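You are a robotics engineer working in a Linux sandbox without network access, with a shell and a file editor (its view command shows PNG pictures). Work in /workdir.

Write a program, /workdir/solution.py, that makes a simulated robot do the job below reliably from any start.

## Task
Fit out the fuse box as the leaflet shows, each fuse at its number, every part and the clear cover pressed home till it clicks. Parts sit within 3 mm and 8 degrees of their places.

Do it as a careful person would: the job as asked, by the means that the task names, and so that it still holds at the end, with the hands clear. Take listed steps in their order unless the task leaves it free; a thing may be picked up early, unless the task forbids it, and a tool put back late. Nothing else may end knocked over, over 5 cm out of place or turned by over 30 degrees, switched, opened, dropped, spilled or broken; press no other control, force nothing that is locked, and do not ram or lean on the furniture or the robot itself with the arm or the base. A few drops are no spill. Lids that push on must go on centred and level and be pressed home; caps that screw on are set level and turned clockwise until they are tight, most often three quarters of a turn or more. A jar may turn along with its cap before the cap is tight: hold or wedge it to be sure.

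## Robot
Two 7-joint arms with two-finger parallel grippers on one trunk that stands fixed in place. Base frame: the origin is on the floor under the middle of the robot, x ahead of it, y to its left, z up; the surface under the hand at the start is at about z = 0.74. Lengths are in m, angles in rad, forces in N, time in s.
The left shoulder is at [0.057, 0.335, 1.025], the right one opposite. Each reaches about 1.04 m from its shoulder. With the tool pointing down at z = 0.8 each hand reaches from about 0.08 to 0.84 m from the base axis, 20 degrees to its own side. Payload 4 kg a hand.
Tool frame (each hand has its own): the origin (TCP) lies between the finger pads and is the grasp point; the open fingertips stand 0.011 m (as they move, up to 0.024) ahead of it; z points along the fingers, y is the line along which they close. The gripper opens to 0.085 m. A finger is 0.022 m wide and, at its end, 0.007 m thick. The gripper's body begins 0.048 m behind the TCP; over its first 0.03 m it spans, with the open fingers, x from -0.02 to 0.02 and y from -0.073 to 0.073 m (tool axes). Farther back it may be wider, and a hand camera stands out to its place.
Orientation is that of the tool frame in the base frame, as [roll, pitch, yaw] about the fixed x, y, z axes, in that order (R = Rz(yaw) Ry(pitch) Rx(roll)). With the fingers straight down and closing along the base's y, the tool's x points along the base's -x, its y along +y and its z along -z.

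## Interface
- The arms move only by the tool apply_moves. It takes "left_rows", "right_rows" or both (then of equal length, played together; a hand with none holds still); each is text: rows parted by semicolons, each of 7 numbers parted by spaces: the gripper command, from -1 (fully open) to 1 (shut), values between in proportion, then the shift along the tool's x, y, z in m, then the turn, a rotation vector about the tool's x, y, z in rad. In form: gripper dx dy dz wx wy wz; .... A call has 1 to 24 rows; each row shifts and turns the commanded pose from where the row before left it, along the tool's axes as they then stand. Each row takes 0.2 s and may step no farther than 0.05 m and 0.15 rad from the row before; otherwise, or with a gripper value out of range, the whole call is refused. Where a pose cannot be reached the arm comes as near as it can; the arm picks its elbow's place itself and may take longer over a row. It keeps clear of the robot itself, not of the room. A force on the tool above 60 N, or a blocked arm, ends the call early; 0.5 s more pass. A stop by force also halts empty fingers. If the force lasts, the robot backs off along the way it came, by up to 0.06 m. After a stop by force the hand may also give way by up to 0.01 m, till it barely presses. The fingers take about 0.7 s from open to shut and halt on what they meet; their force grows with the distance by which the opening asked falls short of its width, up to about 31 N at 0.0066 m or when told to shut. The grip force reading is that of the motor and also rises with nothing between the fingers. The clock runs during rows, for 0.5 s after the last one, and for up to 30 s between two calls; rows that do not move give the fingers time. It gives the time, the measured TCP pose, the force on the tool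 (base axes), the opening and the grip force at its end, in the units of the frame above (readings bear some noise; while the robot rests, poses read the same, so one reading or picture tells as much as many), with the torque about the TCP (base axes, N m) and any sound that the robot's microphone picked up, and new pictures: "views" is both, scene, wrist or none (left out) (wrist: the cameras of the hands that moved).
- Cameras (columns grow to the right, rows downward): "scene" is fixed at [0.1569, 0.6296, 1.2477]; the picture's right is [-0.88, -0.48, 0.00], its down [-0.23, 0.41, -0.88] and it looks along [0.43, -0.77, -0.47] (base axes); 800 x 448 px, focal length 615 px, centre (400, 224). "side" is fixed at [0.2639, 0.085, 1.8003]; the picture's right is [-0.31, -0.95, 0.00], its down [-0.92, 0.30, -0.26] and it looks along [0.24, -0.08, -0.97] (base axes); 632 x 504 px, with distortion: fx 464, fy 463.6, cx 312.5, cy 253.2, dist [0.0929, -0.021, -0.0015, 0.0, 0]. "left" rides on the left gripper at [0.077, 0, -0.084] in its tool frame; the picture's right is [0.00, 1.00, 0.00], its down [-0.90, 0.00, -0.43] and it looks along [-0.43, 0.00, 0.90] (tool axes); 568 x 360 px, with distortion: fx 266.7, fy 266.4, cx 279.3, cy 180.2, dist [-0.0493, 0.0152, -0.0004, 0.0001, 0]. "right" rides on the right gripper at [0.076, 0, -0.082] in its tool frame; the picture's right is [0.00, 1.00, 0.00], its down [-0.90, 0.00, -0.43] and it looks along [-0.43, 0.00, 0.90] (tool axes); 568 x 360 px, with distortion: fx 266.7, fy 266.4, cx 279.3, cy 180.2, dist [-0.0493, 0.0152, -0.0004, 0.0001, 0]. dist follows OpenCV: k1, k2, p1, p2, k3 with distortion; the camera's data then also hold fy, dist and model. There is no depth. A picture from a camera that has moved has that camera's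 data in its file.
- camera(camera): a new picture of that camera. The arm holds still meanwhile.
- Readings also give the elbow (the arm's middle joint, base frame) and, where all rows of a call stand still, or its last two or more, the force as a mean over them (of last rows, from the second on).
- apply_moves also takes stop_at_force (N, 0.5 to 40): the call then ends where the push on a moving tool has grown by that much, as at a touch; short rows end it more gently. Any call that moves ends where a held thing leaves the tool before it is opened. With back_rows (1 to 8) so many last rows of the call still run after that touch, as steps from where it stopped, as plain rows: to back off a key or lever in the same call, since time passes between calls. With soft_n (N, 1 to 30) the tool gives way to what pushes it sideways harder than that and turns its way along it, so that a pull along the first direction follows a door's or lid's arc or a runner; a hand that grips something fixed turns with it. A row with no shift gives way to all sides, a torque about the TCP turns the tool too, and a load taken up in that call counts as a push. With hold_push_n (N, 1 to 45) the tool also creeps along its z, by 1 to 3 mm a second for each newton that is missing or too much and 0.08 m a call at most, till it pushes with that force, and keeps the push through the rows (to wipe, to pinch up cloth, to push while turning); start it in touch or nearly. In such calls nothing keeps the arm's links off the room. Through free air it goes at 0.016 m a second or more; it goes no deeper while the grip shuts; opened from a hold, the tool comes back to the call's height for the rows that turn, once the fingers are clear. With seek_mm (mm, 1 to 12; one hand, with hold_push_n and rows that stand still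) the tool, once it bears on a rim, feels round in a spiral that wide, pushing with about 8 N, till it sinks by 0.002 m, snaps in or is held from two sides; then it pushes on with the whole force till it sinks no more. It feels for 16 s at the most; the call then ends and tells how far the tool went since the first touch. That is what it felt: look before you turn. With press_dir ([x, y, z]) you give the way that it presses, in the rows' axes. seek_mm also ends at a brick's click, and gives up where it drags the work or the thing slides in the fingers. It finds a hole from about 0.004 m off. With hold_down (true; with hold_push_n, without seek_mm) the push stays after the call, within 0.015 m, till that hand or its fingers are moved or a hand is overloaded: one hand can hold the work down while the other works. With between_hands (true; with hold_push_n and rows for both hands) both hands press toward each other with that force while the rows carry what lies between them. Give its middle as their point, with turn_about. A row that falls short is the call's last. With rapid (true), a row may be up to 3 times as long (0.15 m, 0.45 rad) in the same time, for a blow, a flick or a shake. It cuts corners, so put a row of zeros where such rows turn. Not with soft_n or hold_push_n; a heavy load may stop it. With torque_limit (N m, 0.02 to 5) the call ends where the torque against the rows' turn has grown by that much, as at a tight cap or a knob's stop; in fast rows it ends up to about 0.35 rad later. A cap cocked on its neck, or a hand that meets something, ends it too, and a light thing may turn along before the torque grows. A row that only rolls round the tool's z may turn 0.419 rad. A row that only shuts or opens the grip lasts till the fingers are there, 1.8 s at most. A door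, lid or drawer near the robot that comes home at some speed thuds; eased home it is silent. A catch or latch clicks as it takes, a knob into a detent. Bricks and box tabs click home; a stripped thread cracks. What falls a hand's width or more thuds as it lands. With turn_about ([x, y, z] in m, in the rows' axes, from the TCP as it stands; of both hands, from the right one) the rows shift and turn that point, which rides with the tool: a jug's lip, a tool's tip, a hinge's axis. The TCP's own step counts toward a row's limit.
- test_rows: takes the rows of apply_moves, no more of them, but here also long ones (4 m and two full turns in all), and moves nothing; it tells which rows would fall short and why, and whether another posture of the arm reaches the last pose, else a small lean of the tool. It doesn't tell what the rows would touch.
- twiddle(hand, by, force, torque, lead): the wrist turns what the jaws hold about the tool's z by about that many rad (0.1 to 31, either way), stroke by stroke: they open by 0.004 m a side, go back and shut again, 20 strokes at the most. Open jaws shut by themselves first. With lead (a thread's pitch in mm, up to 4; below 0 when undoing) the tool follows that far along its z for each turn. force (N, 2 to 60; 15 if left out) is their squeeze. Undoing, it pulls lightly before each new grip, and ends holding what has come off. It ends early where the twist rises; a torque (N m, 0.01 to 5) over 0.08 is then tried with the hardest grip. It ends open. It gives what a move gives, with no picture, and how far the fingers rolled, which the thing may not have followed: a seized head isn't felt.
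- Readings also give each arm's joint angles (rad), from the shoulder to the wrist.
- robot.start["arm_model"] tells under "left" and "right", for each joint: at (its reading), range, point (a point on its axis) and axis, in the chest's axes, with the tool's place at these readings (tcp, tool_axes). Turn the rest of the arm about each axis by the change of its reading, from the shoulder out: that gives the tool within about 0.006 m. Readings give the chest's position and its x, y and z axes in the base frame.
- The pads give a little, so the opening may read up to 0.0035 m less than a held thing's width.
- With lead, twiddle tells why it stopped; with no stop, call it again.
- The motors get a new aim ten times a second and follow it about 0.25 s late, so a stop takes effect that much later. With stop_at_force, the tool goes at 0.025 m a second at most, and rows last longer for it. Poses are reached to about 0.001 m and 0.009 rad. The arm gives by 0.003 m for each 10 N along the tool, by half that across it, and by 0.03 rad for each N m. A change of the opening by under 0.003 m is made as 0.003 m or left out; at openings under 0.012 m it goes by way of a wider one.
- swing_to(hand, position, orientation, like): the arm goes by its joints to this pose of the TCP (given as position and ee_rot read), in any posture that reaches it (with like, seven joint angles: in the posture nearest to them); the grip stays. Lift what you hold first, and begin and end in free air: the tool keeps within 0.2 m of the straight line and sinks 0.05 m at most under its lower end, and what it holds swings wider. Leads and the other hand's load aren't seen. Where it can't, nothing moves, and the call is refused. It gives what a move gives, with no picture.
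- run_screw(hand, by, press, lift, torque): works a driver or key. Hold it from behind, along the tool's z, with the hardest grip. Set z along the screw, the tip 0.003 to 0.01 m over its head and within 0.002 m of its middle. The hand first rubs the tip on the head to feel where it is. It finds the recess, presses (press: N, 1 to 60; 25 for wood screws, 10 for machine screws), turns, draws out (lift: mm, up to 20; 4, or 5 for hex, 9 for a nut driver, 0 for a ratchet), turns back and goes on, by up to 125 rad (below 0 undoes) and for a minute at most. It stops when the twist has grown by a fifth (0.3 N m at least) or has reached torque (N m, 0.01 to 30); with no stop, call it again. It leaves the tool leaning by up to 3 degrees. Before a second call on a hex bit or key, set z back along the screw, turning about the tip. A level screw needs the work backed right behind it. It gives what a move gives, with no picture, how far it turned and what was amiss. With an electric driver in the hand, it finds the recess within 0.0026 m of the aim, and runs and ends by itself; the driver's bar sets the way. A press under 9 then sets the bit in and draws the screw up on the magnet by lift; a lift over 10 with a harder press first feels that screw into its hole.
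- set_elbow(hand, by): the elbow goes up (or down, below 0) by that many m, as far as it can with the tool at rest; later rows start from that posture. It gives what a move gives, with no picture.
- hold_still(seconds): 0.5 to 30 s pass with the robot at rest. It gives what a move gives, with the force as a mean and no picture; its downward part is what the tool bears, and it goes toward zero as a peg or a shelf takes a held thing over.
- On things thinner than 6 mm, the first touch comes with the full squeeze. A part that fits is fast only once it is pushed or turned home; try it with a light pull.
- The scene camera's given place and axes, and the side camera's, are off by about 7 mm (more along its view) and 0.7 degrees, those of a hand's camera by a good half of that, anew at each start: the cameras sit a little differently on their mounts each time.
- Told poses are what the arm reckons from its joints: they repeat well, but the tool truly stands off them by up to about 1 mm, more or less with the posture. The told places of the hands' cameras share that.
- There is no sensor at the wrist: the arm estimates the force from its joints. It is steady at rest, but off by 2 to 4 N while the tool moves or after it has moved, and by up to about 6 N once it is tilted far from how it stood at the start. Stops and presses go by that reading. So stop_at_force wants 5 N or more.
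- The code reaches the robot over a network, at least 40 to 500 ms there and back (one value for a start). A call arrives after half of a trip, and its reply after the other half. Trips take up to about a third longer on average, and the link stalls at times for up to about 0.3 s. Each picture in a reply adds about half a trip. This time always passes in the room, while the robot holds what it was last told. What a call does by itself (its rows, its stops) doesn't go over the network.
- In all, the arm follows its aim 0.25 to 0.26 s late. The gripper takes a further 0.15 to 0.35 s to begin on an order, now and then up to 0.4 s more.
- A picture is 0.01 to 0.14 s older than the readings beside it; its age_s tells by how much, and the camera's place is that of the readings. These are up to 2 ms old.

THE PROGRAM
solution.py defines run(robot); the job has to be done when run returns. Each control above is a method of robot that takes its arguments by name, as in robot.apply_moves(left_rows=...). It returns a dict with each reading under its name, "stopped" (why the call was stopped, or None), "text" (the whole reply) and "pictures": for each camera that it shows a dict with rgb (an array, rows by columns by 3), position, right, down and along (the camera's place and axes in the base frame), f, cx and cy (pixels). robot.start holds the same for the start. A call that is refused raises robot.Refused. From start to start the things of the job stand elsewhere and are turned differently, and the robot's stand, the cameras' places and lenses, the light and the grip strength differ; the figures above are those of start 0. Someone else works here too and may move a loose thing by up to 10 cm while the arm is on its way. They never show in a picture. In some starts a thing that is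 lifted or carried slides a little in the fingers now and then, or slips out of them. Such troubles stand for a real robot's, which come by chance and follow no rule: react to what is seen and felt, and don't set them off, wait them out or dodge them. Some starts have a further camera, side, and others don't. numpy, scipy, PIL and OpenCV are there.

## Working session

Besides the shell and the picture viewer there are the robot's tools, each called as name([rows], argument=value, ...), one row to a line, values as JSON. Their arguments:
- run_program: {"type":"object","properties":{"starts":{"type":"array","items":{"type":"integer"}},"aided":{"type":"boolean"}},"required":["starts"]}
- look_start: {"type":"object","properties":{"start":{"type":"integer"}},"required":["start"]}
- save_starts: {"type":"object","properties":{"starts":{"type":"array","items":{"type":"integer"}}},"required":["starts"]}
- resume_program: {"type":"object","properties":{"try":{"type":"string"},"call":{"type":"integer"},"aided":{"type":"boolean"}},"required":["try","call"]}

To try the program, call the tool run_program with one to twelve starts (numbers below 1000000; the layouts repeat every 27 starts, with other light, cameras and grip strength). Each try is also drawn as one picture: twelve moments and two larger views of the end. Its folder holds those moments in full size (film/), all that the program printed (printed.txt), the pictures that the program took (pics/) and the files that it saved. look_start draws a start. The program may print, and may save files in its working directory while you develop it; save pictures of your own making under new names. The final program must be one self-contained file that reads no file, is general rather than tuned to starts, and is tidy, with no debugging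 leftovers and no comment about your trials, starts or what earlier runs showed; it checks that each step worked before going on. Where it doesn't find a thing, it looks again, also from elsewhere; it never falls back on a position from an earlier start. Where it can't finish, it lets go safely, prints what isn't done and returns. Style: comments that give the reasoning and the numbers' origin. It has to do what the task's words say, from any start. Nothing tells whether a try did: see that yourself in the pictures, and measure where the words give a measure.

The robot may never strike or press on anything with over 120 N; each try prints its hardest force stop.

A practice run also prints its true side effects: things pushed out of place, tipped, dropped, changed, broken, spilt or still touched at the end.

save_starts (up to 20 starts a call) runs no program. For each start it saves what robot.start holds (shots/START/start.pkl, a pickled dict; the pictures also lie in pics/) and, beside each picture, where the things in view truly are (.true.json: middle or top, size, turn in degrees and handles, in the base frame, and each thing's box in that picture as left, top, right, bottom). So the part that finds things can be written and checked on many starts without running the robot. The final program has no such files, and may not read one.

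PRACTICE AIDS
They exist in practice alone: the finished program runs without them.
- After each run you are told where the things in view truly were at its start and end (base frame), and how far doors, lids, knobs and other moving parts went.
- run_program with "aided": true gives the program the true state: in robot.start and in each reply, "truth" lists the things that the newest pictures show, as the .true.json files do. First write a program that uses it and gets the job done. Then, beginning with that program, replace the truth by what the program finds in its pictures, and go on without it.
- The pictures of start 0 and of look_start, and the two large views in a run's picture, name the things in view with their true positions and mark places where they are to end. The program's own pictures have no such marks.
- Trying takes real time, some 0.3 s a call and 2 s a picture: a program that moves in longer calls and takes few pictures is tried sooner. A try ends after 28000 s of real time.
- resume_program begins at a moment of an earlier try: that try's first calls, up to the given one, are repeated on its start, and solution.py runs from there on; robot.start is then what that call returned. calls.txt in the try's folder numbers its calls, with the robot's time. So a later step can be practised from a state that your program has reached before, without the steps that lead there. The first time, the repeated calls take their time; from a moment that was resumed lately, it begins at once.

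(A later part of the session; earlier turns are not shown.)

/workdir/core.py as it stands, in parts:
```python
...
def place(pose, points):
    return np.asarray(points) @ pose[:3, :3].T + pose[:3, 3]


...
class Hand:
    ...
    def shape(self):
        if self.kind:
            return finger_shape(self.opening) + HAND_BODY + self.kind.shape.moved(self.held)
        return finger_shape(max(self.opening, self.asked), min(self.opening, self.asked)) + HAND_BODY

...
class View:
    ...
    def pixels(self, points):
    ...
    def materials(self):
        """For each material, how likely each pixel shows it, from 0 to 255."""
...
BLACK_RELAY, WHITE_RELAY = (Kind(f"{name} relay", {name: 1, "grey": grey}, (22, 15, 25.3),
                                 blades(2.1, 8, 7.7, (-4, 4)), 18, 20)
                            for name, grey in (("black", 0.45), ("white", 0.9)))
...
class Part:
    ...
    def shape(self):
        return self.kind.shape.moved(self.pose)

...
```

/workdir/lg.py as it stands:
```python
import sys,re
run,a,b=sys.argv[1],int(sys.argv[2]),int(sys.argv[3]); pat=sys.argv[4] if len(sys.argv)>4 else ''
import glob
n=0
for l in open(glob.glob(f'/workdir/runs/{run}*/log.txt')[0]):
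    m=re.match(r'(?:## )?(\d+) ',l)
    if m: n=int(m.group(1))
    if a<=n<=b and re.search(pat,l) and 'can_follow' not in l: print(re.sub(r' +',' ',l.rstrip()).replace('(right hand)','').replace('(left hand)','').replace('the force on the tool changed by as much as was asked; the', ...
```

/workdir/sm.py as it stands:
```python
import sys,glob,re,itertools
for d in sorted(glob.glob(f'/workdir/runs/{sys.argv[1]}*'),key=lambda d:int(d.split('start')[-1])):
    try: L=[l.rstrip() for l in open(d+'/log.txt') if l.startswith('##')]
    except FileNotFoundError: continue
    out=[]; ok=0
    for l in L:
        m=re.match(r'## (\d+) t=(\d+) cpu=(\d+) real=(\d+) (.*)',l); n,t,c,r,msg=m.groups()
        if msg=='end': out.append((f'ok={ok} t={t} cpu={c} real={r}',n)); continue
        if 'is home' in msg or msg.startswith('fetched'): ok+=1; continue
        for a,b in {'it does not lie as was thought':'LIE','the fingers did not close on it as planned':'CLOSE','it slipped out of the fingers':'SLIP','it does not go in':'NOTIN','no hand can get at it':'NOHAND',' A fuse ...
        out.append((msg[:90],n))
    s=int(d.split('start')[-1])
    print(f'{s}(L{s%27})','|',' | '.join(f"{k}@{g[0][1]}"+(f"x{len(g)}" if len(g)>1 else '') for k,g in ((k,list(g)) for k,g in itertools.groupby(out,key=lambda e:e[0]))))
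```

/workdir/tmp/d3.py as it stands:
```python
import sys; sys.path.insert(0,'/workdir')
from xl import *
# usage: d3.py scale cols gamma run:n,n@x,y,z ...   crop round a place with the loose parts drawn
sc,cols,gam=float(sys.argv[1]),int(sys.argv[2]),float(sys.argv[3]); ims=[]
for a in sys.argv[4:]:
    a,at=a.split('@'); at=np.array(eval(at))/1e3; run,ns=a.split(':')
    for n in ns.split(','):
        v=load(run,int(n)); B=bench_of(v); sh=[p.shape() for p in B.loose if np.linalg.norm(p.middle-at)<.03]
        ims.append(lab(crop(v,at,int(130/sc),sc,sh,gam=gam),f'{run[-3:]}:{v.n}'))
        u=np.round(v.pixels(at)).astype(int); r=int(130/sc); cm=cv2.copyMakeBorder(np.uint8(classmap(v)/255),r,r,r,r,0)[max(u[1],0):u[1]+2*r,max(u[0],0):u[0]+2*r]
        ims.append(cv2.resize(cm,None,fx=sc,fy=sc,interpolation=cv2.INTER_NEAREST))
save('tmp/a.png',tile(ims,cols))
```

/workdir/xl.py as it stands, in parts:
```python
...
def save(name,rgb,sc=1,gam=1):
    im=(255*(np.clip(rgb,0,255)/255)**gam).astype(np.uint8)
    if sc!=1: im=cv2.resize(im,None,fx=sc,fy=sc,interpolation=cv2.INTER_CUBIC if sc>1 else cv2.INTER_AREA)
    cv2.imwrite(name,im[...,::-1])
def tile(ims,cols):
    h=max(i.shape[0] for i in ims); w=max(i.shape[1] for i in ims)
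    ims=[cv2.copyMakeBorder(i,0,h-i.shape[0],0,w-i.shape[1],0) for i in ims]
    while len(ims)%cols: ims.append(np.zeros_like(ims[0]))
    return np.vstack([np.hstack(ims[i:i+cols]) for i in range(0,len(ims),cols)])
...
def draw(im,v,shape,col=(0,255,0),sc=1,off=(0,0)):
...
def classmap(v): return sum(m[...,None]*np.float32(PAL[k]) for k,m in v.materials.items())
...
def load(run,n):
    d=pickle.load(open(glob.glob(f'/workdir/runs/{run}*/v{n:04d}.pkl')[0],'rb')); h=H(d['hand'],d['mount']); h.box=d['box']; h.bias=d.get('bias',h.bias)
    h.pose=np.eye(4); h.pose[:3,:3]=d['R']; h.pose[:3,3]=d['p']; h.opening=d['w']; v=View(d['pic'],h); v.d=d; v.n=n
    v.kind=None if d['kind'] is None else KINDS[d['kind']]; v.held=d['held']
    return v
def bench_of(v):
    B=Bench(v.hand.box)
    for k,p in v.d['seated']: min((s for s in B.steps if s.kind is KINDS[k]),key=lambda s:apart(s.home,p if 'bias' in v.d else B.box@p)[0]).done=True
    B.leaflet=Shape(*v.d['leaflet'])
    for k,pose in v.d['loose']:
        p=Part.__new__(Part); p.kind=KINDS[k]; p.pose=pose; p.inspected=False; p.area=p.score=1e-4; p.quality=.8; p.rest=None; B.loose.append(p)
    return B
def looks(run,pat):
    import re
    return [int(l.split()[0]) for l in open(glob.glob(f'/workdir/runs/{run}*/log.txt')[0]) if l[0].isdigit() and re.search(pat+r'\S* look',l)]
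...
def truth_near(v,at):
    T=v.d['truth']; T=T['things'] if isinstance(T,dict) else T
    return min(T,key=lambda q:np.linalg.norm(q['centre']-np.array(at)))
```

```bash
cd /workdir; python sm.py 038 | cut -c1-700
```

```text
140(L5) | DROP black relay [31.7 55.4 39.1]@134 | black relay: dropped on purpose@136 | black relay: LIE@157 | DROP black relay [-7.8 55.5 38.9]@229 | black relay: dropped on purpose@231 | DROP white relay [24.7 19.1 38.8]@346 | white relay: dropped on purpose@348 | Not fitted: white relay, black relay, flasher, igniter, diode, green 30, blue 15, red 10, @426 | ok=2 t=782 cpu=143 real=1191@428
141(L6) | DROP black relay [67.5 54.7 37.9]@139 | black relay: dropped on purpose@141 | DROP black relay [-11.8  55.9  38.5]@205 | black relay: dropped on purpose@207 | black relay: something lies on the socket@258x8 | DROP white relay [28.8 20.1 39. ]@502 | white relay: dropped on purpose@504 | Traceback (most recent call last):@513 | ok=0 t=803 cpu=107 real=1278@513
142(L7) | DROP black relay [-19.2  55.3  39.3]@134 | black relay: dropped on purpose@136 | DROP black relay [63.3 54.7 38. ]@177 | black relay: dropped on purpose@179 | DROP white relay [67.3 20.4 39.7]@261 | white relay: dropped on purpose@263 | white relay: something lies on the socket@391x5 | Traceback (most recent call last):@509 | ok=1 t=802 cpu=106 real=1261@509
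143(L8) | DROP black relay [65.8 56.1 39.5]@134 | black relay: dropped on purpose@136 | DROP black relay [33.6 57.4 38.5]@204 | black relay: dropped on purpose@206 | DROP white relay [56.  20.1 39.7]@326 | white relay: dropped on purpose@328 | white relay: LIE@373x7 | Traceback (most recent call last):@490 | ok=1 t=807 cpu=187 real=1296@490
144(L9) | DROP black relay [68.  55.8 38.8]@145 | black relay: dropped on purpose@147 | DROP black relay [-22.1  55.2  37.3]@215 | black relay: dropped on purpose@217 | DROP white relay [-23.8  19.4  38.8]@311 | white relay: dropped on purpose@313 | Not fitted: white relay, black relay, flasher, igniter, diode, green 30, blue 15, red 10, @405 | ok=2 t=645 cpu=135 real=1084@407
145(L10) | DROP black relay [-4.5 55.7 38.2]@124 | black relay: dropped on purpose@126 | DROP black relay [69.  56.3 39.8]@213 | black relay: dropped on purpose@215 | DROP white relay [68.5 20.1 38.3]@361 | white relay: dropped on purpose@363 | Traceback (most recent call last):@412 | ok=1 t=801 cpu=128 real=1221@412
146(L11) | DROP flasher [ 67.8 -94.4  40.4]@162 | flasher: dropped on purpose@164 | flasher: it did not click home@169 | DROP flasher [  4.  -94.1  41. ]@369 | flasher: dropped on purpose@371 | Traceback (most recent call last):@448 | ok=0 t=802 cpu=167 real=1258@448
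147(L12) | flasher: something has come in the way@155x7 | DROP flasher [ 67.7 -93.8  19.6]@431 | flasher: dropped on purpose@433 | Not fitted: black relay, white relay, white relay, black relay, igniter, diode, green 30, @444 | ok=1 t=779 cpu=184 real=1219@446
148(L13) | width 0.0@132 | setback the right row 3 (right hand): the held thing left the tool; the commanded pose is @133 | Not fitted: black relay, white relay, white relay, black relay, flasher, igniter, diode, g@133 | ok=0 t=227 cpu=60 real=502@136
149(L14) | width 0.0@132 | setback the right row 3 (right hand): the held thing left the tool; the commanded pose is @133 | Not fitted: black relay, white relay, white relay, black relay, flasher, igniter, diode, g@133 | ok=0 t=218 cpu=58 real=483@136
150(L15) | width 0.0@123 | setback the right row 3 (right hand): the held thing left the tool; the commanded pose is @124 | Not fitted: black relay, white relay, white relay, black relay, flasher, igniter, diode, g@124 | ok=0 t=224 cpu=58 real=448@127
151(L16) | width 0.0@122 | tip height 0.00862878607181572 0.0@127 | ROLLED {'name': 'clear fuse cover', 'centre': [0.288, 0.059, 0.753], 'size': [0.135, 0.031@138 | width 0.0@156 | setback the right row 3 (right hand): the held thing left the tool; the commanded pose is @157 | Not fitted: black relay, white relay, white relay, black relay, flasher, igniter, diode, g@157 | ok=0 t=289 cpu=50 real=507@160
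```

```bash
cd /workdir && python lg.py 038_start141 139 300 '##|new|insp.*->|track|gone|grope|press|insert/(move|push|rise)|insert r' | cut -c1-160 | head -70
```

```text
139 211s put_in/insert r 4 [614.6 23.3 842.1] w22.4 F [-1. 0. 1.] foot [67.5 54.7 37.9]
## 139 t=211 cpu=52 real=455 DROP black relay [67.5 54.7 37.9]
## 141 t=213 cpu=52 real=457 black relay: dropped on purpose
 new black relay [ 790.4 -306.2 752.7] free head -117 cant 90 q 0.80 cr 0
 track True black relay [ 743.6 -152.6 747.5] flat head -75 cant 0 q 0.82 cr 0 moved [-0.5 -0.1 0. ] 0.7
 new black relay [376.4 163.1 747.5] flat head -16 cant 0 q 0.87 cr 0
 track True black relay [376.7 163.6 747.5] flat head -15 cant 0 q 0.87 cr 0 moved [0.2 0.5 0. ] 0.1
 new black relay [376.4 162. 747.5] flat head -14 cant 0 q 0.84 cr 0
 track True black relay [377. 161.8 747.5] flat head -14 cant 0 q 0.84 cr 0 moved [ 0.6 -0.2 0. ] 0.1
205 310s put_in/insert r 3 [535.2 24.6 842.1] w22.7 F [-1. -1. 0.] foot [-11.8 55.9 38.5]
## 205 t=310 cpu=62 real=583 DROP black relay [-11.8 55.9 38.5]
## 207 t=313 cpu=62 real=586 black relay: dropped on purpose
 new black relay [372. 23.5 751. ] edge head -88 cant 90 q 0.68 cr 0
 inspected black relay -> black relay [371. 23.3 751. ] edge head 95 cant 90 q 0.82 cr 0
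 track True black relay [370.9 25.5 751. ] edge head 95 cant 90 q 0.82 cr 0 moved [-0.1 2.2 0. ] 0.0
 new black relay [378.3 163.6 747.5] flat head -15 cant 0 q 0.92 cr 0
 track True black relay [377.4 162.4 747.5] flat head -15 cant 0 q 0.92 cr 0 moved [-0.8 -1.2 -0. ] 0.3
255 388s put_in/insert r 4 [614.8 24. 842.8] w22.4 F [ 0. -0. -1.] foot [67.8 55.4 39.3] [ 0.1 1. -0.5 1.3 -0.1 0.8 -1.9] el 1.27
256 389s put_in/insert r 3 10 [616.1 24.3 842.8] w22.4 F [ 0. -0. -2.] foot [69.3 55.7 39.3] in row 2 : TOUCH
257 390s put_in/insert/rise r 2 [615.4 23.6 863. ] w22.4 F [ 1. 0. -1.] foot [68.6 55. 59.5]
258 392s put_in/insert r 4 [436.5 24.6 843.6] w22.4 F [ 0. 0. -1.] foot [-110.5 56.1 40.2]
## 258 t=392 cpu=76 real=705 black relay: something lies on the socket
 new black relay [378.1 164.3 747.5] flat head -15 cant 0 q 0.91 cr 0
 track True black relay [377.9 164. 747.5] flat head -15 cant 0 q 0.91 cr 0 moved [-0.2 -0.2 -0. ] 0.3
284 432s put_in/insert r 4 [616.2 24. 842. ] w22.7 F [-0. 1. -3.] foot [69.3 55.3 38.5] [ 0.3 0.9 -0.2 1.3 -0.5 0.8 -1.6] el 1.28
285 433s put_in/insert r 3 10 [616.4 23.9 841.9] w22.7 F [ 0. -1. 1.] foot [69.7 55.3 38.4] in row 2 : TOUCH
286 434s put_in/insert/rise r 2 [615.2 23.9 861.6] w22.7 F [ 1. -1. 1.] foot [68.2 55.3 58.1]
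287 436s put_in/insert r 4 [437.3 24.3 842.4] w22.7 F [-1. 2. 0.] foot [-109.6 55.7 39. ]
## 287 t=436 cpu=79 real=771 black relay: something lies on the socket
 new black relay [376.6 162.4 747.5] flat head -15 cant 0 q 0.92 cr 0
```

```bash
cd /workdir && python lg.py 038_start147 100 430 '##|new|insp.*->|track|gone|grips|chosen' | cut -c1-160 | sed -n '18,60p'
```

```text
 gone black relay [414.3 95.6 747.5] flat head -102 cant 0 q 0.63 cr 0
 inspected flasher -> flasher [380.6 233.9 754. ] flat head -15 cant 1 q 0.86 cr 0 roll -10
 track True flasher [378.9 232.8 754. ] flat head -15 cant 1 q 0.86 cr 0 roll -10 moved [-1.7 -1.1 0. ] 0.0
 new black relay [355.7 126. 747.5] flat head -101 cant 0 q 0.70 cr 0
## 190 t=319 cpu=107 real=622 flasher: something has come in the way
 grips left 16 2.1 axis 0 off 0 lean 0 tilt -0 open 40 tiplow 747.7 aside 0 0.2s
 grips right 16 2.1 axis 0 off 0 lean 0 tilt -0 open 40 tiplow 747.7 aside 0 0.2s
 track True flasher [378.6 233.4 754. ] flat head -15 cant 1 q 0.86 cr 0 roll -10 moved [-0.3 0.6 0. ] 0.0
 chosen axis 0 off 0 lean 0 tilt 0 open 40 tiplow 747.7 aside 0 at [377.8 232.7 774.2]
 gone black relay [355.7 126. 747.5] flat head -101 cant 0 q 0.70 cr 0
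 new flasher [437.7 201.8 754. ] flat head -17 cant 13 q 0.89 cr 0 roll -74
 inspected flasher -> flasher [439.5 203. 754. ] flat head -15 cant 1 q 0.86 cr 0 roll -10
 track True flasher [437.4 202.1 754. ] flat head -15 cant 1 q 0.86 cr 0 roll -10 moved [-2.1 -0.9 0. ] 0.0
 new black relay [422.8 93.9 747.5] flat head 78 cant 0 q 0.56 cr 0
## 228 t=385 cpu=119 real=707 flasher: something has come in the way
 grips left 16 2.2 axis 0 off 0 lean 0 tilt -0 open 40 tiplow 747.8 aside 0 0.2s
 grips right 16 2.2 axis 0 off 0 lean 0 tilt -0 open 40 tiplow 747.8 aside 0 0.2s
 track True flasher [438.3 202.2 754. ] flat head -15 cant 1 q 0.86 cr 0 roll -10 moved [0.9 0.1 0. ] 0.0
 chosen axis 0 off 0 lean 0 tilt -0 open 40 tiplow 747.8 aside 0 at [437.6 201.5 774.2]
 new flasher [358.2 231.9 754. ] flat head -15 cant 3 q 0.91 cr 0 roll -28
 gone black relay [422.8 93.9 747.5] flat head 78 cant 0 q 0.56 cr 0
 inspected flasher -> flasher [360.2 233.6 754. ] flat head -15 cant 0 q 0.86 cr 0 roll -11
 track True flasher [358. 232.9 754. ] flat head -15 cant 0 q 0.86 cr 0 roll -11 moved [-2.2 -0.7 0. ] 0.0
 new black relay [338.6 125.8 747.5] flat head 77 cant 0 q 0.57 cr 0
## 265 t=452 cpu=132 real=800 flasher: something has come in the way
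 grips left 16 1.8 axis 0 off 0 lean 0 tilt 0 open 40 tiplow 747.6 aside 0 0.1s
 grips right 16 1.8 axis 0 off 0 lean 0 tilt 0 open 40 tiplow 747.6 aside 0 0.1s
 track True flasher [358. 232.3 754. ] flat head -15 cant 0 q 0.86 cr 0 roll -11 moved [-0. -0.6 0. ] 0.0
 chosen axis 0 off 0 lean 0 tilt 0 open 40 tiplow 747.6 aside 0 at [357.3 231.6 774. ]
 gone black relay [338.6 125.8 747.5] flat head 77 cant 0 q 0.57 cr 0
 new flasher [438.6 202.6 754. ] flat head -14 cant 8 q 0.91 cr 0 roll -42
 inspected flasher -> flasher [440.7 203.4 754. ] flat head -15 cant 3 q 0.87 cr 0 roll -11
 track True flasher [438.8 203.1 754. ] flat head -15 cant 3 q 0.87 cr 0 roll -11 moved [-1.9 -0.2 0. ] 0.0
 new black relay [415.7 95.6 747.5] flat head -100 cant 0 q 0.62 cr 0
## 303 t=522 cpu=144 real=890 flasher: something has come in the way
 grips left 16 2.7 axis 2 off 0 lean 3 tilt -3 open 54 tiplow 749.1 aside 0 0.1s
 grips right 16 2.7 axis 2 off 0 lean 3 tilt -3 open 54 tiplow 749.1 aside 0 0.1s
 track True flasher [439.6 204.7 754. ] flat head -15 cant 3 q 0.87 cr 0 roll -11 moved [0.8 1.5 0. ] 0.0
 gone black relay [415.7 95.6 747.5] flat head -100 cant 0 q 0.62 cr 0
 chosen axis 2 off 0 lean 3 tilt -3 open 54 tiplow 749.1 aside 0 at [440.2 209.2 775.1]
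 new flasher [338. 204.2 754. ] flat head -15 cant 2 q 0.91 cr 0 roll -15
 inspected flasher -> flasher [338.4 203. 754. ] flat head -14 cant 4 q 0.85 cr 0 roll -12
 track True flasher [336.4 201.8 754. ] flat head -14 cant 4 q 0.85 cr 0 roll -12 moved [-2. -1.2 0. ] 0.0
```

```bash
cd /workdir && python lg.py 038_start147 140 230 'approach look|new black'; python - <<'E'
from xl import *
ims=[]
for n in looks('038_start147','pick/approach')[:2]:
    v=load('038_start147',n); v2=load('038_start147',[a for a in looks('038_start147','') if a>n][0]); B=bench_of(v2)
    im=np.uint8(255*(v.rgb/255)**.7).copy()
    for p in B.loose:
        if p.kind is BLACK_RELAY: draw(im,v,p.shape())
    ims+=[im,np.uint8(classmap(v)/255)]
save('tmp/a.png',tile(ims,2),1.3)
E
grep -c "come in the way" runs/03*/log.txt | grep -v ":0"
```

```text
155 put_in/pick/approach look
 new black relay [414.3 95.6 747.5] flat head -102 cant 0 q 0.63 cr 0
162 put_in/fetch/approach look
190 put_in/pick/approach look
 new black relay [355.7 126. 747.5] flat head -101 cant 0 q 0.70 cr 0
198 put_in/fetch/approach look
228 put_in/pick/approach look
 new black relay [422.8 93.9 747.5] flat head 78 cant 0 q 0.56 cr 0
runs/038_start147/log.txt:7
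```

View /workdir/tmp/a.png

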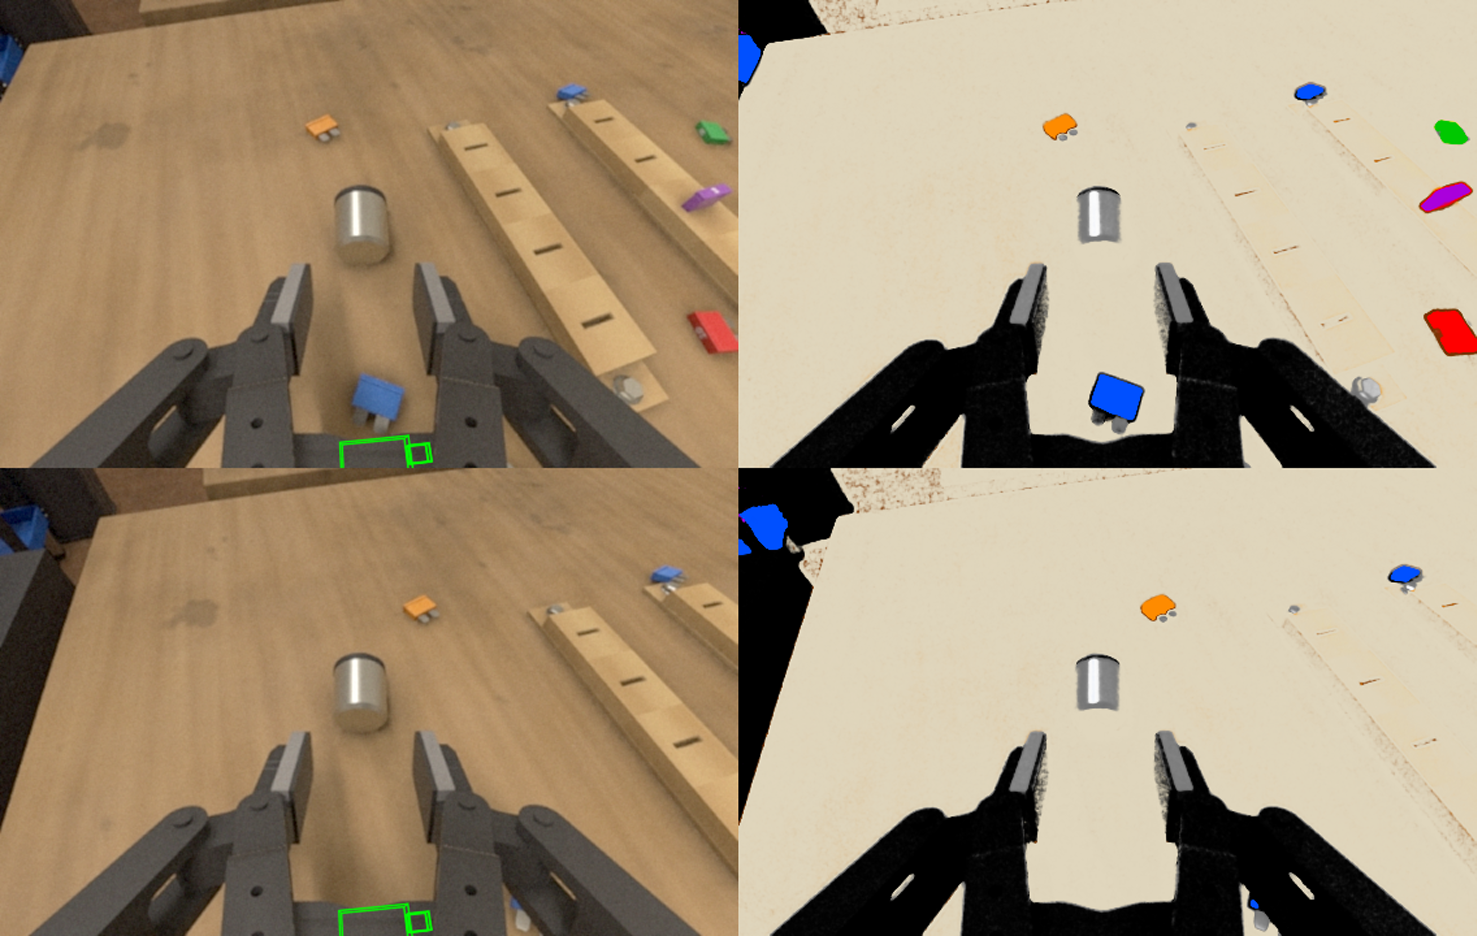

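```bash
cd /workdir && python - <<'E'
from xl import *
for run in ('038_start147','038_start140','038_start144','038_start146','037_start103'):
    n=looks(run,'pick/approach')[0]; v=load(run,n)
    col=v.materials['black'][:,275:295].mean(1); first=[r for r in range(300,360) if col[r:].min()>128]
    e=v.pixels(place(v.tool,[(.02,0,-.048),(.022,0,-.046),(.023,0,-.045)]))[:,1]
    print(run,first[:1],e,v.hand.mount)
E
python lg.py 038_start142 255 420 '##|new|insp.*->|track|gone|grope|press' | cut -c1-140 | head -60
```

```text
038_start147 [341] [305.62 293.22 287.14] [-0.03  4.13 -8.41 -0.29  2.62  8.05]
038_start140 [] [355.3  339.3  331.47] [ 1.57  0.3   5.35  0.84 -3.91  8.33]
038_start144 [] [350.97 335.33 327.66] [-0.39  0.37  4.5  -3.99  2.84 -2.32]
038_start146 [356] [320.35 307.63 301.38] [-0.62  1.09 -6.44  1.04  2.64  2.62]
037_start103 [] [374.47 358.11 350.11] [-2.57 -3.86  5.28 -1.22 -2.4   1.25]
## 261 t=414 cpu=76 real=728 DROP white relay [67.3 20.4 39.7]
## 263 t=417 cpu=76 real=731 white relay: dropped on purpose
 new white relay [ 792. -202.3 747.5] free head -27 cant 0 q 0.73 cr 0
 new white relay [596.7 101.3 760.1] up head 91 cant 90 q 0.76 cr 1
 new white relay [596.4 65.8 760.1] up head 85 cant 90 q 0.71 cr 1
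 new white relay [596.3 -11.3 760.1] up head 91 cant 90 q 0.65 cr 1
 new white relay [595.8 30.8 760.1] up head 95 cant 90 q 0.65 cr 1
 new white relay [596.2 137.7 760.1] up head 91 cant 90 q 0.61 cr 1
 inspected white relay -> None
 inspected white relay -> None
 inspected white relay -> None
 inspected white relay -> None
 inspected white relay -> None
 inspected white relay -> None
 new white relay [686.3 299.7 747.5] free head -173 cant 0 q 0.63 cr 0
 new white relay [ 796.3 -197.8 747.5] free head 118 cant 0 q 0.80 cr 0
 new white relay [557.9 -62.7 760.1] up head 9 cant 90 q 0.66 cr 1
 new white relay [594.2 29.7 752.4] down head -90 cant 90 q 0.61 cr 1
 new white relay [595.9 65.1 760.1] up head 86 cant 90 q 0.56 cr 1
 inspected white relay -> None
 inspected white relay -> None
 gone blue 15 A fuse [647.4 17.8 772.6] edge head 180 cant 90 q 0.75 cr 1
 new white relay [594.5 101.2 752.4] down head -90 cant 90 q 0.69 cr 1
 new white relay [596. 138.7 760.1] up head 94 cant 90 q 0.58 cr 1
 new white relay [595.4 -12.7 752.4] down head -95 cant 90 q 0.65 cr 1
 new white relay [527.3 -17.9 752.4] down head -96 cant 90 q 0.58 cr 1
 inspected white relay -> None
 gone blue 15 A fuse [646. 90.9 769.3] up head 92 cant 90 q 0.61 cr 1
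 gone white relay [ 796.3 -197.8 747.5] free head 118 cant 0 q 0.80 cr 0
 gone white relay [595.9 65.1 760.1] up head 86 cant 90 q 0.56 cr 1
 new white relay [680.2 297.8 751. ] free head -55 cant 90 q 0.74 cr 0
 new white relay [ 786.3 -199.3 747.5] free head -43 cant 0 q 0.73 cr 0
280 447s put_in/locate/grope l 16 [643.8 47.4 870.6] w65.2 F [-3. -1. -0.] [ 0.2 1. -0.6 1. 0.6 1.2 1.5] el 1.26
281 450s put_in/locate/grope l 6 [614.7 63.7 845.3] w65.2 F [-3. -1. 1.] [ 0.1 1. -0.8 1.1 0.7 1.3 2.3] el 1.24
282 450s put_in/locate/grope l 1 [614.8 63.8 845.4] w65.2 F [-3. -1. 1.]
283 453s put_in/locate/grope l 10 6 [615.2 63.5 821.5] w65.2 F [ 0. -0. 3.] in row 9 : TOUCH c
284 454s put_in/locate/grope/rise l 2 [614.1 64.1 845.1] w65.2 F [-1. -0. 2.]
286 455s put_in/locate/grope l 1 [647.3 88.1 831.9] w65.2 F [-4. -2. 0.] [ 0.1 1.1 -0.8 1. 0.7 1.3 2.4] el 1.22
287 456s put_in/locate/grope l 1 [647.2 88.5 832.2] w65.2 F [-4. -1. 0.]
288 458s put_in/locate/grope l 11 6 [646. 88.5 791.4] w65.2 F [-2. -2. 1.]
289 460s put_in/locate/grope l 1 [646. 88.4 791.8] w0.0 F [-2. -2. 1.]
290 461s put_in/locate/grope/rise l 2 [646.2 88.5 831.1] w0.0 F [-3. -3. -0.]
292 463s put_in/locate/grope l 3 [571.5 89.1 842.7] w65.2 F [-4. -1. 2.] [ 0.2 0.7 -0.6 1.7 1. 0.7 1.8] el 1.34
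293 464s put_in/locate/grope l 1 [572. 88.3 842.7] w65.2 F [-3. -2. 2.]
294 466s put_in/locate/grope l 11 6 [571.6 88. 801.4] w65.2 F [-1. -1. 1.]
295 468s put_in/locate/grope l 1 [571.6 88.1 801.5] w0.0 F [-2. -1. 1.]
296 469s put_in/locate/grope/rise l 2 [571.1 89. 841.7] w0.0 F [-2. 0. 2.]
298 471s put_in/locate/grope l 6 [646.5 64.1 831.5] w65.2 F [-3. -2. -0.] [ 0.2 1.1 -0.7 0.9 0.6 1.3 2.4] el 1.22
299 472s put_in/locate/grope l 1 [646.4 64. 831.8] w65.2 F [-3. -2. -0.]
300 475s put_in/locate/grope l 11 6 [646.5 64.2 792.3] w65.2 F [-2. -0. 2.]
301 476s put_in/locate/grope l 1 [646.3 63.8 791.9] w0.0 F [-2. -0. 2.]
302 478s put_in/locate/grope/rise l 2 [646.3 64. 831.9] w0.0 F [-2. -0. -1.]
304 479s put_in/locate/grope l 2 [645.8 112.3 831.9] w65.5 F [-2. -2. 0.] [ 0.1 1.1 -0.7 1. 0.6 1.3 2.4] el 1.24
305 480s put_in/locate/grope l 1 [645.8 112.5 831.7] w65.5 F [-2. -2. 0.]
306 483s put_in/locate/grope l 11 6 [646.2 112.9 791.6] w65.5 F [-2. -2. 2.]
307 484s put_in/locate/grope l 1 [646.3 112.4 791.9] w0.0 F [-1. -2. 2.]
308 486s put_in/locate/grope/rise l 2 [646.7 112.7 831.3] w0.0 F [-1. -2. 1.]
310 487s put_in/locate/grope l 3 [572.1 65.2 842.1] w64.8 F [-2. -1. 1.] [ 0.3 0.7 -0.5 1.7 0.9 0.7 1.9] el 1.34
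311 488s put_in/locate/grope l 1 [571.6 64.8 842.3] w64.8 F [-2. -2. 1.]
312 491s put_in/locate/grope l 11 6 [572.2 64.1 802.7] w64.8 F [-3. -1. 1.]
```

```bash
cd /workdir && python lg.py 038_start143 320 490 '##|new|insp.*->|track|gone|grope|press|chosen' | cut -c1-140 | head -50; echo; python lg.py 038_start146 160 450 '##|new|insp.*->|track|gone|grope.* 1 \[|press|chosen' | cut -c1-140 | head -70
```

```text
## 326 t=528 cpu=99 real=876 DROP white relay [56. 20.1 39.7]
## 328 t=530 cpu=99 real=879 white relay: dropped on purpose
 new white relay [585.7 -97.6 769.9] flat head -91 cant 0 q 0.83 cr 1
 inspected white relay -> white relay [590.8 -99.2 784.8] free head 87 cant 89 q 0.65 cr 1
 track True white relay [592.1 -98.8 784.8] free head 87 cant 89 q 0.65 cr 1 moved [1.3 0.5 0. ] 0.0
 chosen axis 1 off 0 lean 1 tilt -1 open 27 tiplow 780.5 aside 0 at [592.1 -98.2 805. ]
 new white relay [340.6 227.7 760.4] up head 70 cant 90 q 0.92 cr 0
 inspected white relay -> white relay [338.8 223.7 751. ] edge head 160 cant 90 q 0.78 cr 0
 track False white relay [338.8 223.7 751. ] edge head 160 cant 90 q 0.78 cr 0 moved [0. 0. 0.] 0.0
## 373 t=611 cpu=127 real=1009 white relay: it does not lie as was thought
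 inspected white relay -> white relay [338.7 223.8 751. ] edge head 163 cant 90 q 0.76 cr 0
 track False white relay [338.7 223.8 751. ] edge head 163 cant 90 q 0.76 cr 0 moved [0. 0. 0.] 0.0
## 390 t=638 cpu=135 real=1048 white relay: it does not lie as was thought
 inspected white relay -> white relay [338.7 223.9 751. ] edge head 162 cant 90 q 0.77 cr 0
 track False white relay [338.7 223.9 751. ] edge head 162 cant 90 q 0.77 cr 0 moved [0. 0. 0.] 0.0
## 407 t=666 cpu=144 real=1090 white relay: it does not lie as was thought
 inspected white relay -> white relay [338.8 223.8 751. ] edge head 162 cant 90 q 0.77 cr 0
 track False white relay [338.8 223.8 751. ] edge head 162 cant 90 q 0.77 cr 0 moved [0. 0. 0.] 0.0
## 424 t=697 cpu=154 real=1136 white relay: it does not lie as was thought
 inspected white relay -> white relay [338.9 224.2 751. ] edge head 162 cant 90 q 0.76 cr 0
 track False white relay [338.9 224.2 751. ] edge head 162 cant 90 q 0.76 cr 0 moved [0. 0. 0.] 0.0
## 441 t=725 cpu=162 real=1177 white relay: it does not lie as was thought
 inspected white relay -> white relay [338.7 223.7 751. ] edge head 163 cant 90 q 0.77 cr 0
 track False white relay [338.7 223.7 751. ] edge head 163 cant 90 q 0.77 cr 0 moved [0. 0. 0.] 0.0
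## 458 t=751 cpu=169 real=1215 white relay: it does not lie as was thought
 inspected white relay -> white relay [338.7 223.9 751. ] edge head 162 cant 90 q 0.77 cr 0
 track False white relay [338.7 223.9 751. ] edge head 162 cant 90 q 0.77 cr 0 moved [0. 0. 0.] 0.0
## 475 t=779 cpu=178 real=1254 white relay: it does not lie as was thought
 inspected white relay -> white relay [338.7 223.6 751. ] edge head 162 cant 90 q 0.77 cr 0
## 490 t=807 cpu=187 real=1296 Traceback (most recent call last):
## 490 t=807 cpu=187 real=1296 end

## 162 t=276 cpu=76 real=552 DROP flasher [ 67.8 -94.4 40.4]
## 164 t=279 cpu=76 real=555 flasher: dropped on purpose
166 281s press/first_reached r 4 [615.1 -12.1 855.5] w0.0 F [-0. 0. 0.] [ 0.5 0.9 0. 1. -0. 1.2 -2.1] el 1.27
167 282s press r 1 [614.8 -12.1 837.1] w0.0 F [0. 0. 1.]
168 284s press/push r 6 16 [608.3 -16.1 808.8] w0.0 F [ 1. -0. 3.]
169 285s press/rise r 3 [610.6 -14.4 885.3] w0.0 F [ 0. -1. -0.]
## 169 t=285 cpu=76 real=562 flasher: it did not click home
 new flasher [ 431.4 -121. 754. ] free head 146 cant 1 q 0.71 cr 0 roll -42
 new flasher [ 724.6 -122.1 756.5] free head -144 cant 90 q 0.74 cr 0 roll 0
 inspected flasher -> black relay [ 732.8 -129.8 747.5] flat head 138 cant 0 q 0.91 cr 0
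 inspected flasher -> white relay [ 425.2 -126.3 747.5] flat head -22 cant 0 q 0.88 cr 0
 new flasher [709.7 291.6 754. ] free head -21 cant 2 q 0.94 cr 0 roll 10
 inspected flasher -> None
 new flasher [707.7 295.5 754. ] free head -5 cant 2 q 0.87 cr 0 roll -21
 new flasher [691.9 -67. 754. ] free head -159 cant 29 q 0.70 cr 0 roll -44
 inspected flasher -> white relay [689. -67. 747.5] flat head -156 cant 0 q 0.93 cr 0
222 387s put_in/locate/grope r 1 [614.7 -7.4 844. ] w65.1 F [-1. -2. 0.]
226 393s put_in/locate/grope r 1 [615.4 -30.2 842.4] w65.1 F [0. 2. 2.] [ 0.2 1.1 -0.8 1. 0.7 1.3 2.3] el 1.23
227 395s put_in/locate/grope r 1 [614.6 -31.1 843. ] w65.1 F [1. 2. 2.]
229 399s put_in/locate/grope r 1 [614.8 -31.2 803. ] w0.0 F [1. 0. 4.]
237 414s put_in/locate/grope l 1 [615.8 17.4 847.2] w65.1 F [ 1. -0. 0.]
246 432s put_in/locate/grope r 1 [645.7 -8.1 829. ] w65.1 F [-1. -1. 1.]
248 437s put_in/locate/grope r 1 [645.9 -7.4 789.2] w0.0 F [-2. 0. 2.]
252 440s put_in/locate/grope r 1 [579.4 -7.6 837.2] w65.5 F [-1. -0. 0.]
254 444s put_in/locate/grope r 1 [579.5 -6.2 797.4] w0.0 F [ 0. -0. 3.]
258 448s put_in/locate/grope r 1 [645.9 -31.3 829.1] w65.5 F [ 0. -1. 2.]
260 452s put_in/locate/grope r 1 [645.3 -30.5 789.4] w0.0 F [1. 1. 4.]
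264 457s put_in/locate/grope r 1 [579.5 -30.5 843.9] w65.5 F [0. 0. 1.]
266 462s put_in/locate/grope r 1 [579.3 -32. 803.1] w0.0 F [ 0. -0. 3.]
274 477s put_in/locate/grope l 1 [646.2 17.7 832.1] w65.1 F [ 1. -1. -0.]
276 481s put_in/locate/grope l 1 [646.4 16.5 792.6] w0.0 F [ 0. 0. -1.]
284 496s put_in/locate/grope r 1 [613.5 -54.8 844.1] w65.5 F [-2. -2. 2.]
286 501s put_in/locate/grope r 1 [614.9 -54.8 803.9] w0.0 F [-0. 2. 3.]
294 516s put_in/locate/grope l 1 [581. 18.4 832.6] w64.7 F [ 0. 0. -1.]
296 521s put_in/locate/grope l 1 [579.5 16.6 792.6] w0.0 F [ 1. 1. -0.]
299 524s put_in/locate/grope l 1 [615. 41.2 845.3] w65.5 F [ 1. -1. 1.] [ 0.2 1.1 -0.8 1. 0.8 1.3 2.3] el 1.23
300 525s put_in/locate/grope l 1 [615.1 41.3 845.5] w65.5 F [ 1. -1. 1.]
302 529s put_in/locate/grope l 1 [614.8 40.8 806.7] w28.1 F [0. 0. 0.]
307 535s put_in/locate/grope/lay_down l 1 [417.5 112.2 775.9] w28.1 F [ 1. 0. -1.]
309 538s put_in/locate/grope/lay_down/let_go l 1 [417.2 112.3 768.2] w36.7 F [ 0. -0. 0.]
 new black relay [428.2 107.2 747.5] flat head -29 cant 0 q 0.92 cr 0
 gone black relay [428.2 107.2 747.5] flat head -29 cant 0 q 0.92 cr 0
 new black relay [394.4 104.5 747.5] flat head -89 cant 0 q 0.75 cr 0
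 new flasher [397.7 106.7 754. ] free head 91 cant 0 q 0.73 cr 0 roll 27
 inspected flasher -> flasher [417. 111.3 756.5] down head -164 cant 90 q 0.84 cr 0 roll -0
 track True flasher [417.1 112.9 756.5] down head -164 cant 90 q 0.84 cr 0 roll -0 moved [0. 1.6 0. ] 0.0
 chosen axis 0 off 0 lean 40 tilt -0 open 40 tiplow 752.2 aside 0 at [418.1 96. 776.7]
 new flasher [410.6 118.7 754. ] flat head -4 cant 0 q 0.91 cr 0 roll -5
 inspected flasher -> flasher [410.5 119. 754. ] flat head -4 cant 1 q 0.89 cr 0 roll 9
 track True flasher [410. 117.9 754. ] flat head -4 cant 1 q 0.89 cr 0 roll 9 moved [-0.5 -1.2 0. ] 0.0
 chosen axis 0 off 0 lean 60 tilt -0 open 40 tiplow 740.6 aside 3 at [408.7 99.2 761.5]
## 369 t=647 cpu=134 real=1037 DROP flasher [ 4. -94.1 41. ]
## 371 t=649 cpu=134 real=1041 flasher: dropped on purpose
 inspected flasher -> None
 new flasher [708.8 290.3 754. ] free head -19 cant 4 q 0.94 cr 0 roll -25
 new flasher [579.3 14. 776.8] flat head -150 cant 5 q 0.77 cr 1 roll 71
 inspected flasher -> flasher [578.4 13.5 777.8] free head -145 cant 0 q 0.64 cr 1 roll 71
 track True flasher [577. 12.9 777.8] free head -145 cant 0 q 0.64 cr 1 roll 71 moved [-1.4 -0.6 0. ] 0.0
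 chosen axis 2 off 0 lean 0 tilt 0 open 54 tiplow 775.0 aside 0 at [579.7 9.3 798.4]
 new flasher [415.2 113.5 754. ] flat head -16 cant 0 q 0.93 cr 0 roll -10
 inspected flasher -> flasher [414.4 111.9 754. ] flat head -15 cant 4 q 0.88 cr 0 roll 61
 track True flasher [414.4 111.3 754. ] flat head -15 cant 4 q 0.88 cr 0 roll 61 moved [-0. -0.6 0. ] 0.0
 chosen axis 0 off 0 lean 60 tilt -0 open 40 tiplow 740.6 aside 3 at [409.7 93.2 761.5]
## 448 t=802 cpu=167 real=1258 Traceback (most recent call last):
## 448 t=802 cpu=167 real=1258 end
```

```bash
cd /workdir && python lg.py 038_start143 355 392 'look|grips' ; python tmp/d3.py 2.2 6 .7 "038_start143:$(python - <<'E'
from xl import *
L=[n for n in looks('038_start143','') if 355<n<375]; print(','.join(map(str,L)))
E
)@338,223,751"; python - <<'E'
from xl import *
v=load('038_start143',373); print(truth_near(v,(.338,.223,.751)))
E
```

```text
357 put_in/fetch/lay_down look
362 put_in/locate/inspect look
366 put_in/locate/inspect look
369 put_in/locate/inspect look
 grips left 16 4.5 axis 2 off 0 lean 40 tilt -0 open 45 tiplow 741.4 aside 4 0.2s
 grips right 16 4.5 axis 2 off 0 lean 40 tilt -0 open 45 tiplow 741.4 aside 4 0.2s
373 put_in/fetch/approach look
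379 put_in/locate/inspect look
383 put_in/locate/inspect look
386 put_in/locate/inspect look
 grips left 16 4.5 axis 2 off 0 lean 40 tilt -0 open 45 tiplow 741.4 aside 4 0.1s
 grips right 16 4.5 axis 2 off 0 lean 40 tilt 0 open 45 tiplow 741.4 aside 4 0.2s
390 put_in/fetch/approach look
{'name': 'white relay', 'centre': [0.337, 0.22, 0.751], 'size': [0.015, 0.023, 0.033], 'yaw': 161.0, 'tilt': 90, 'foot_top_z': [0.74, 0.763]}
```

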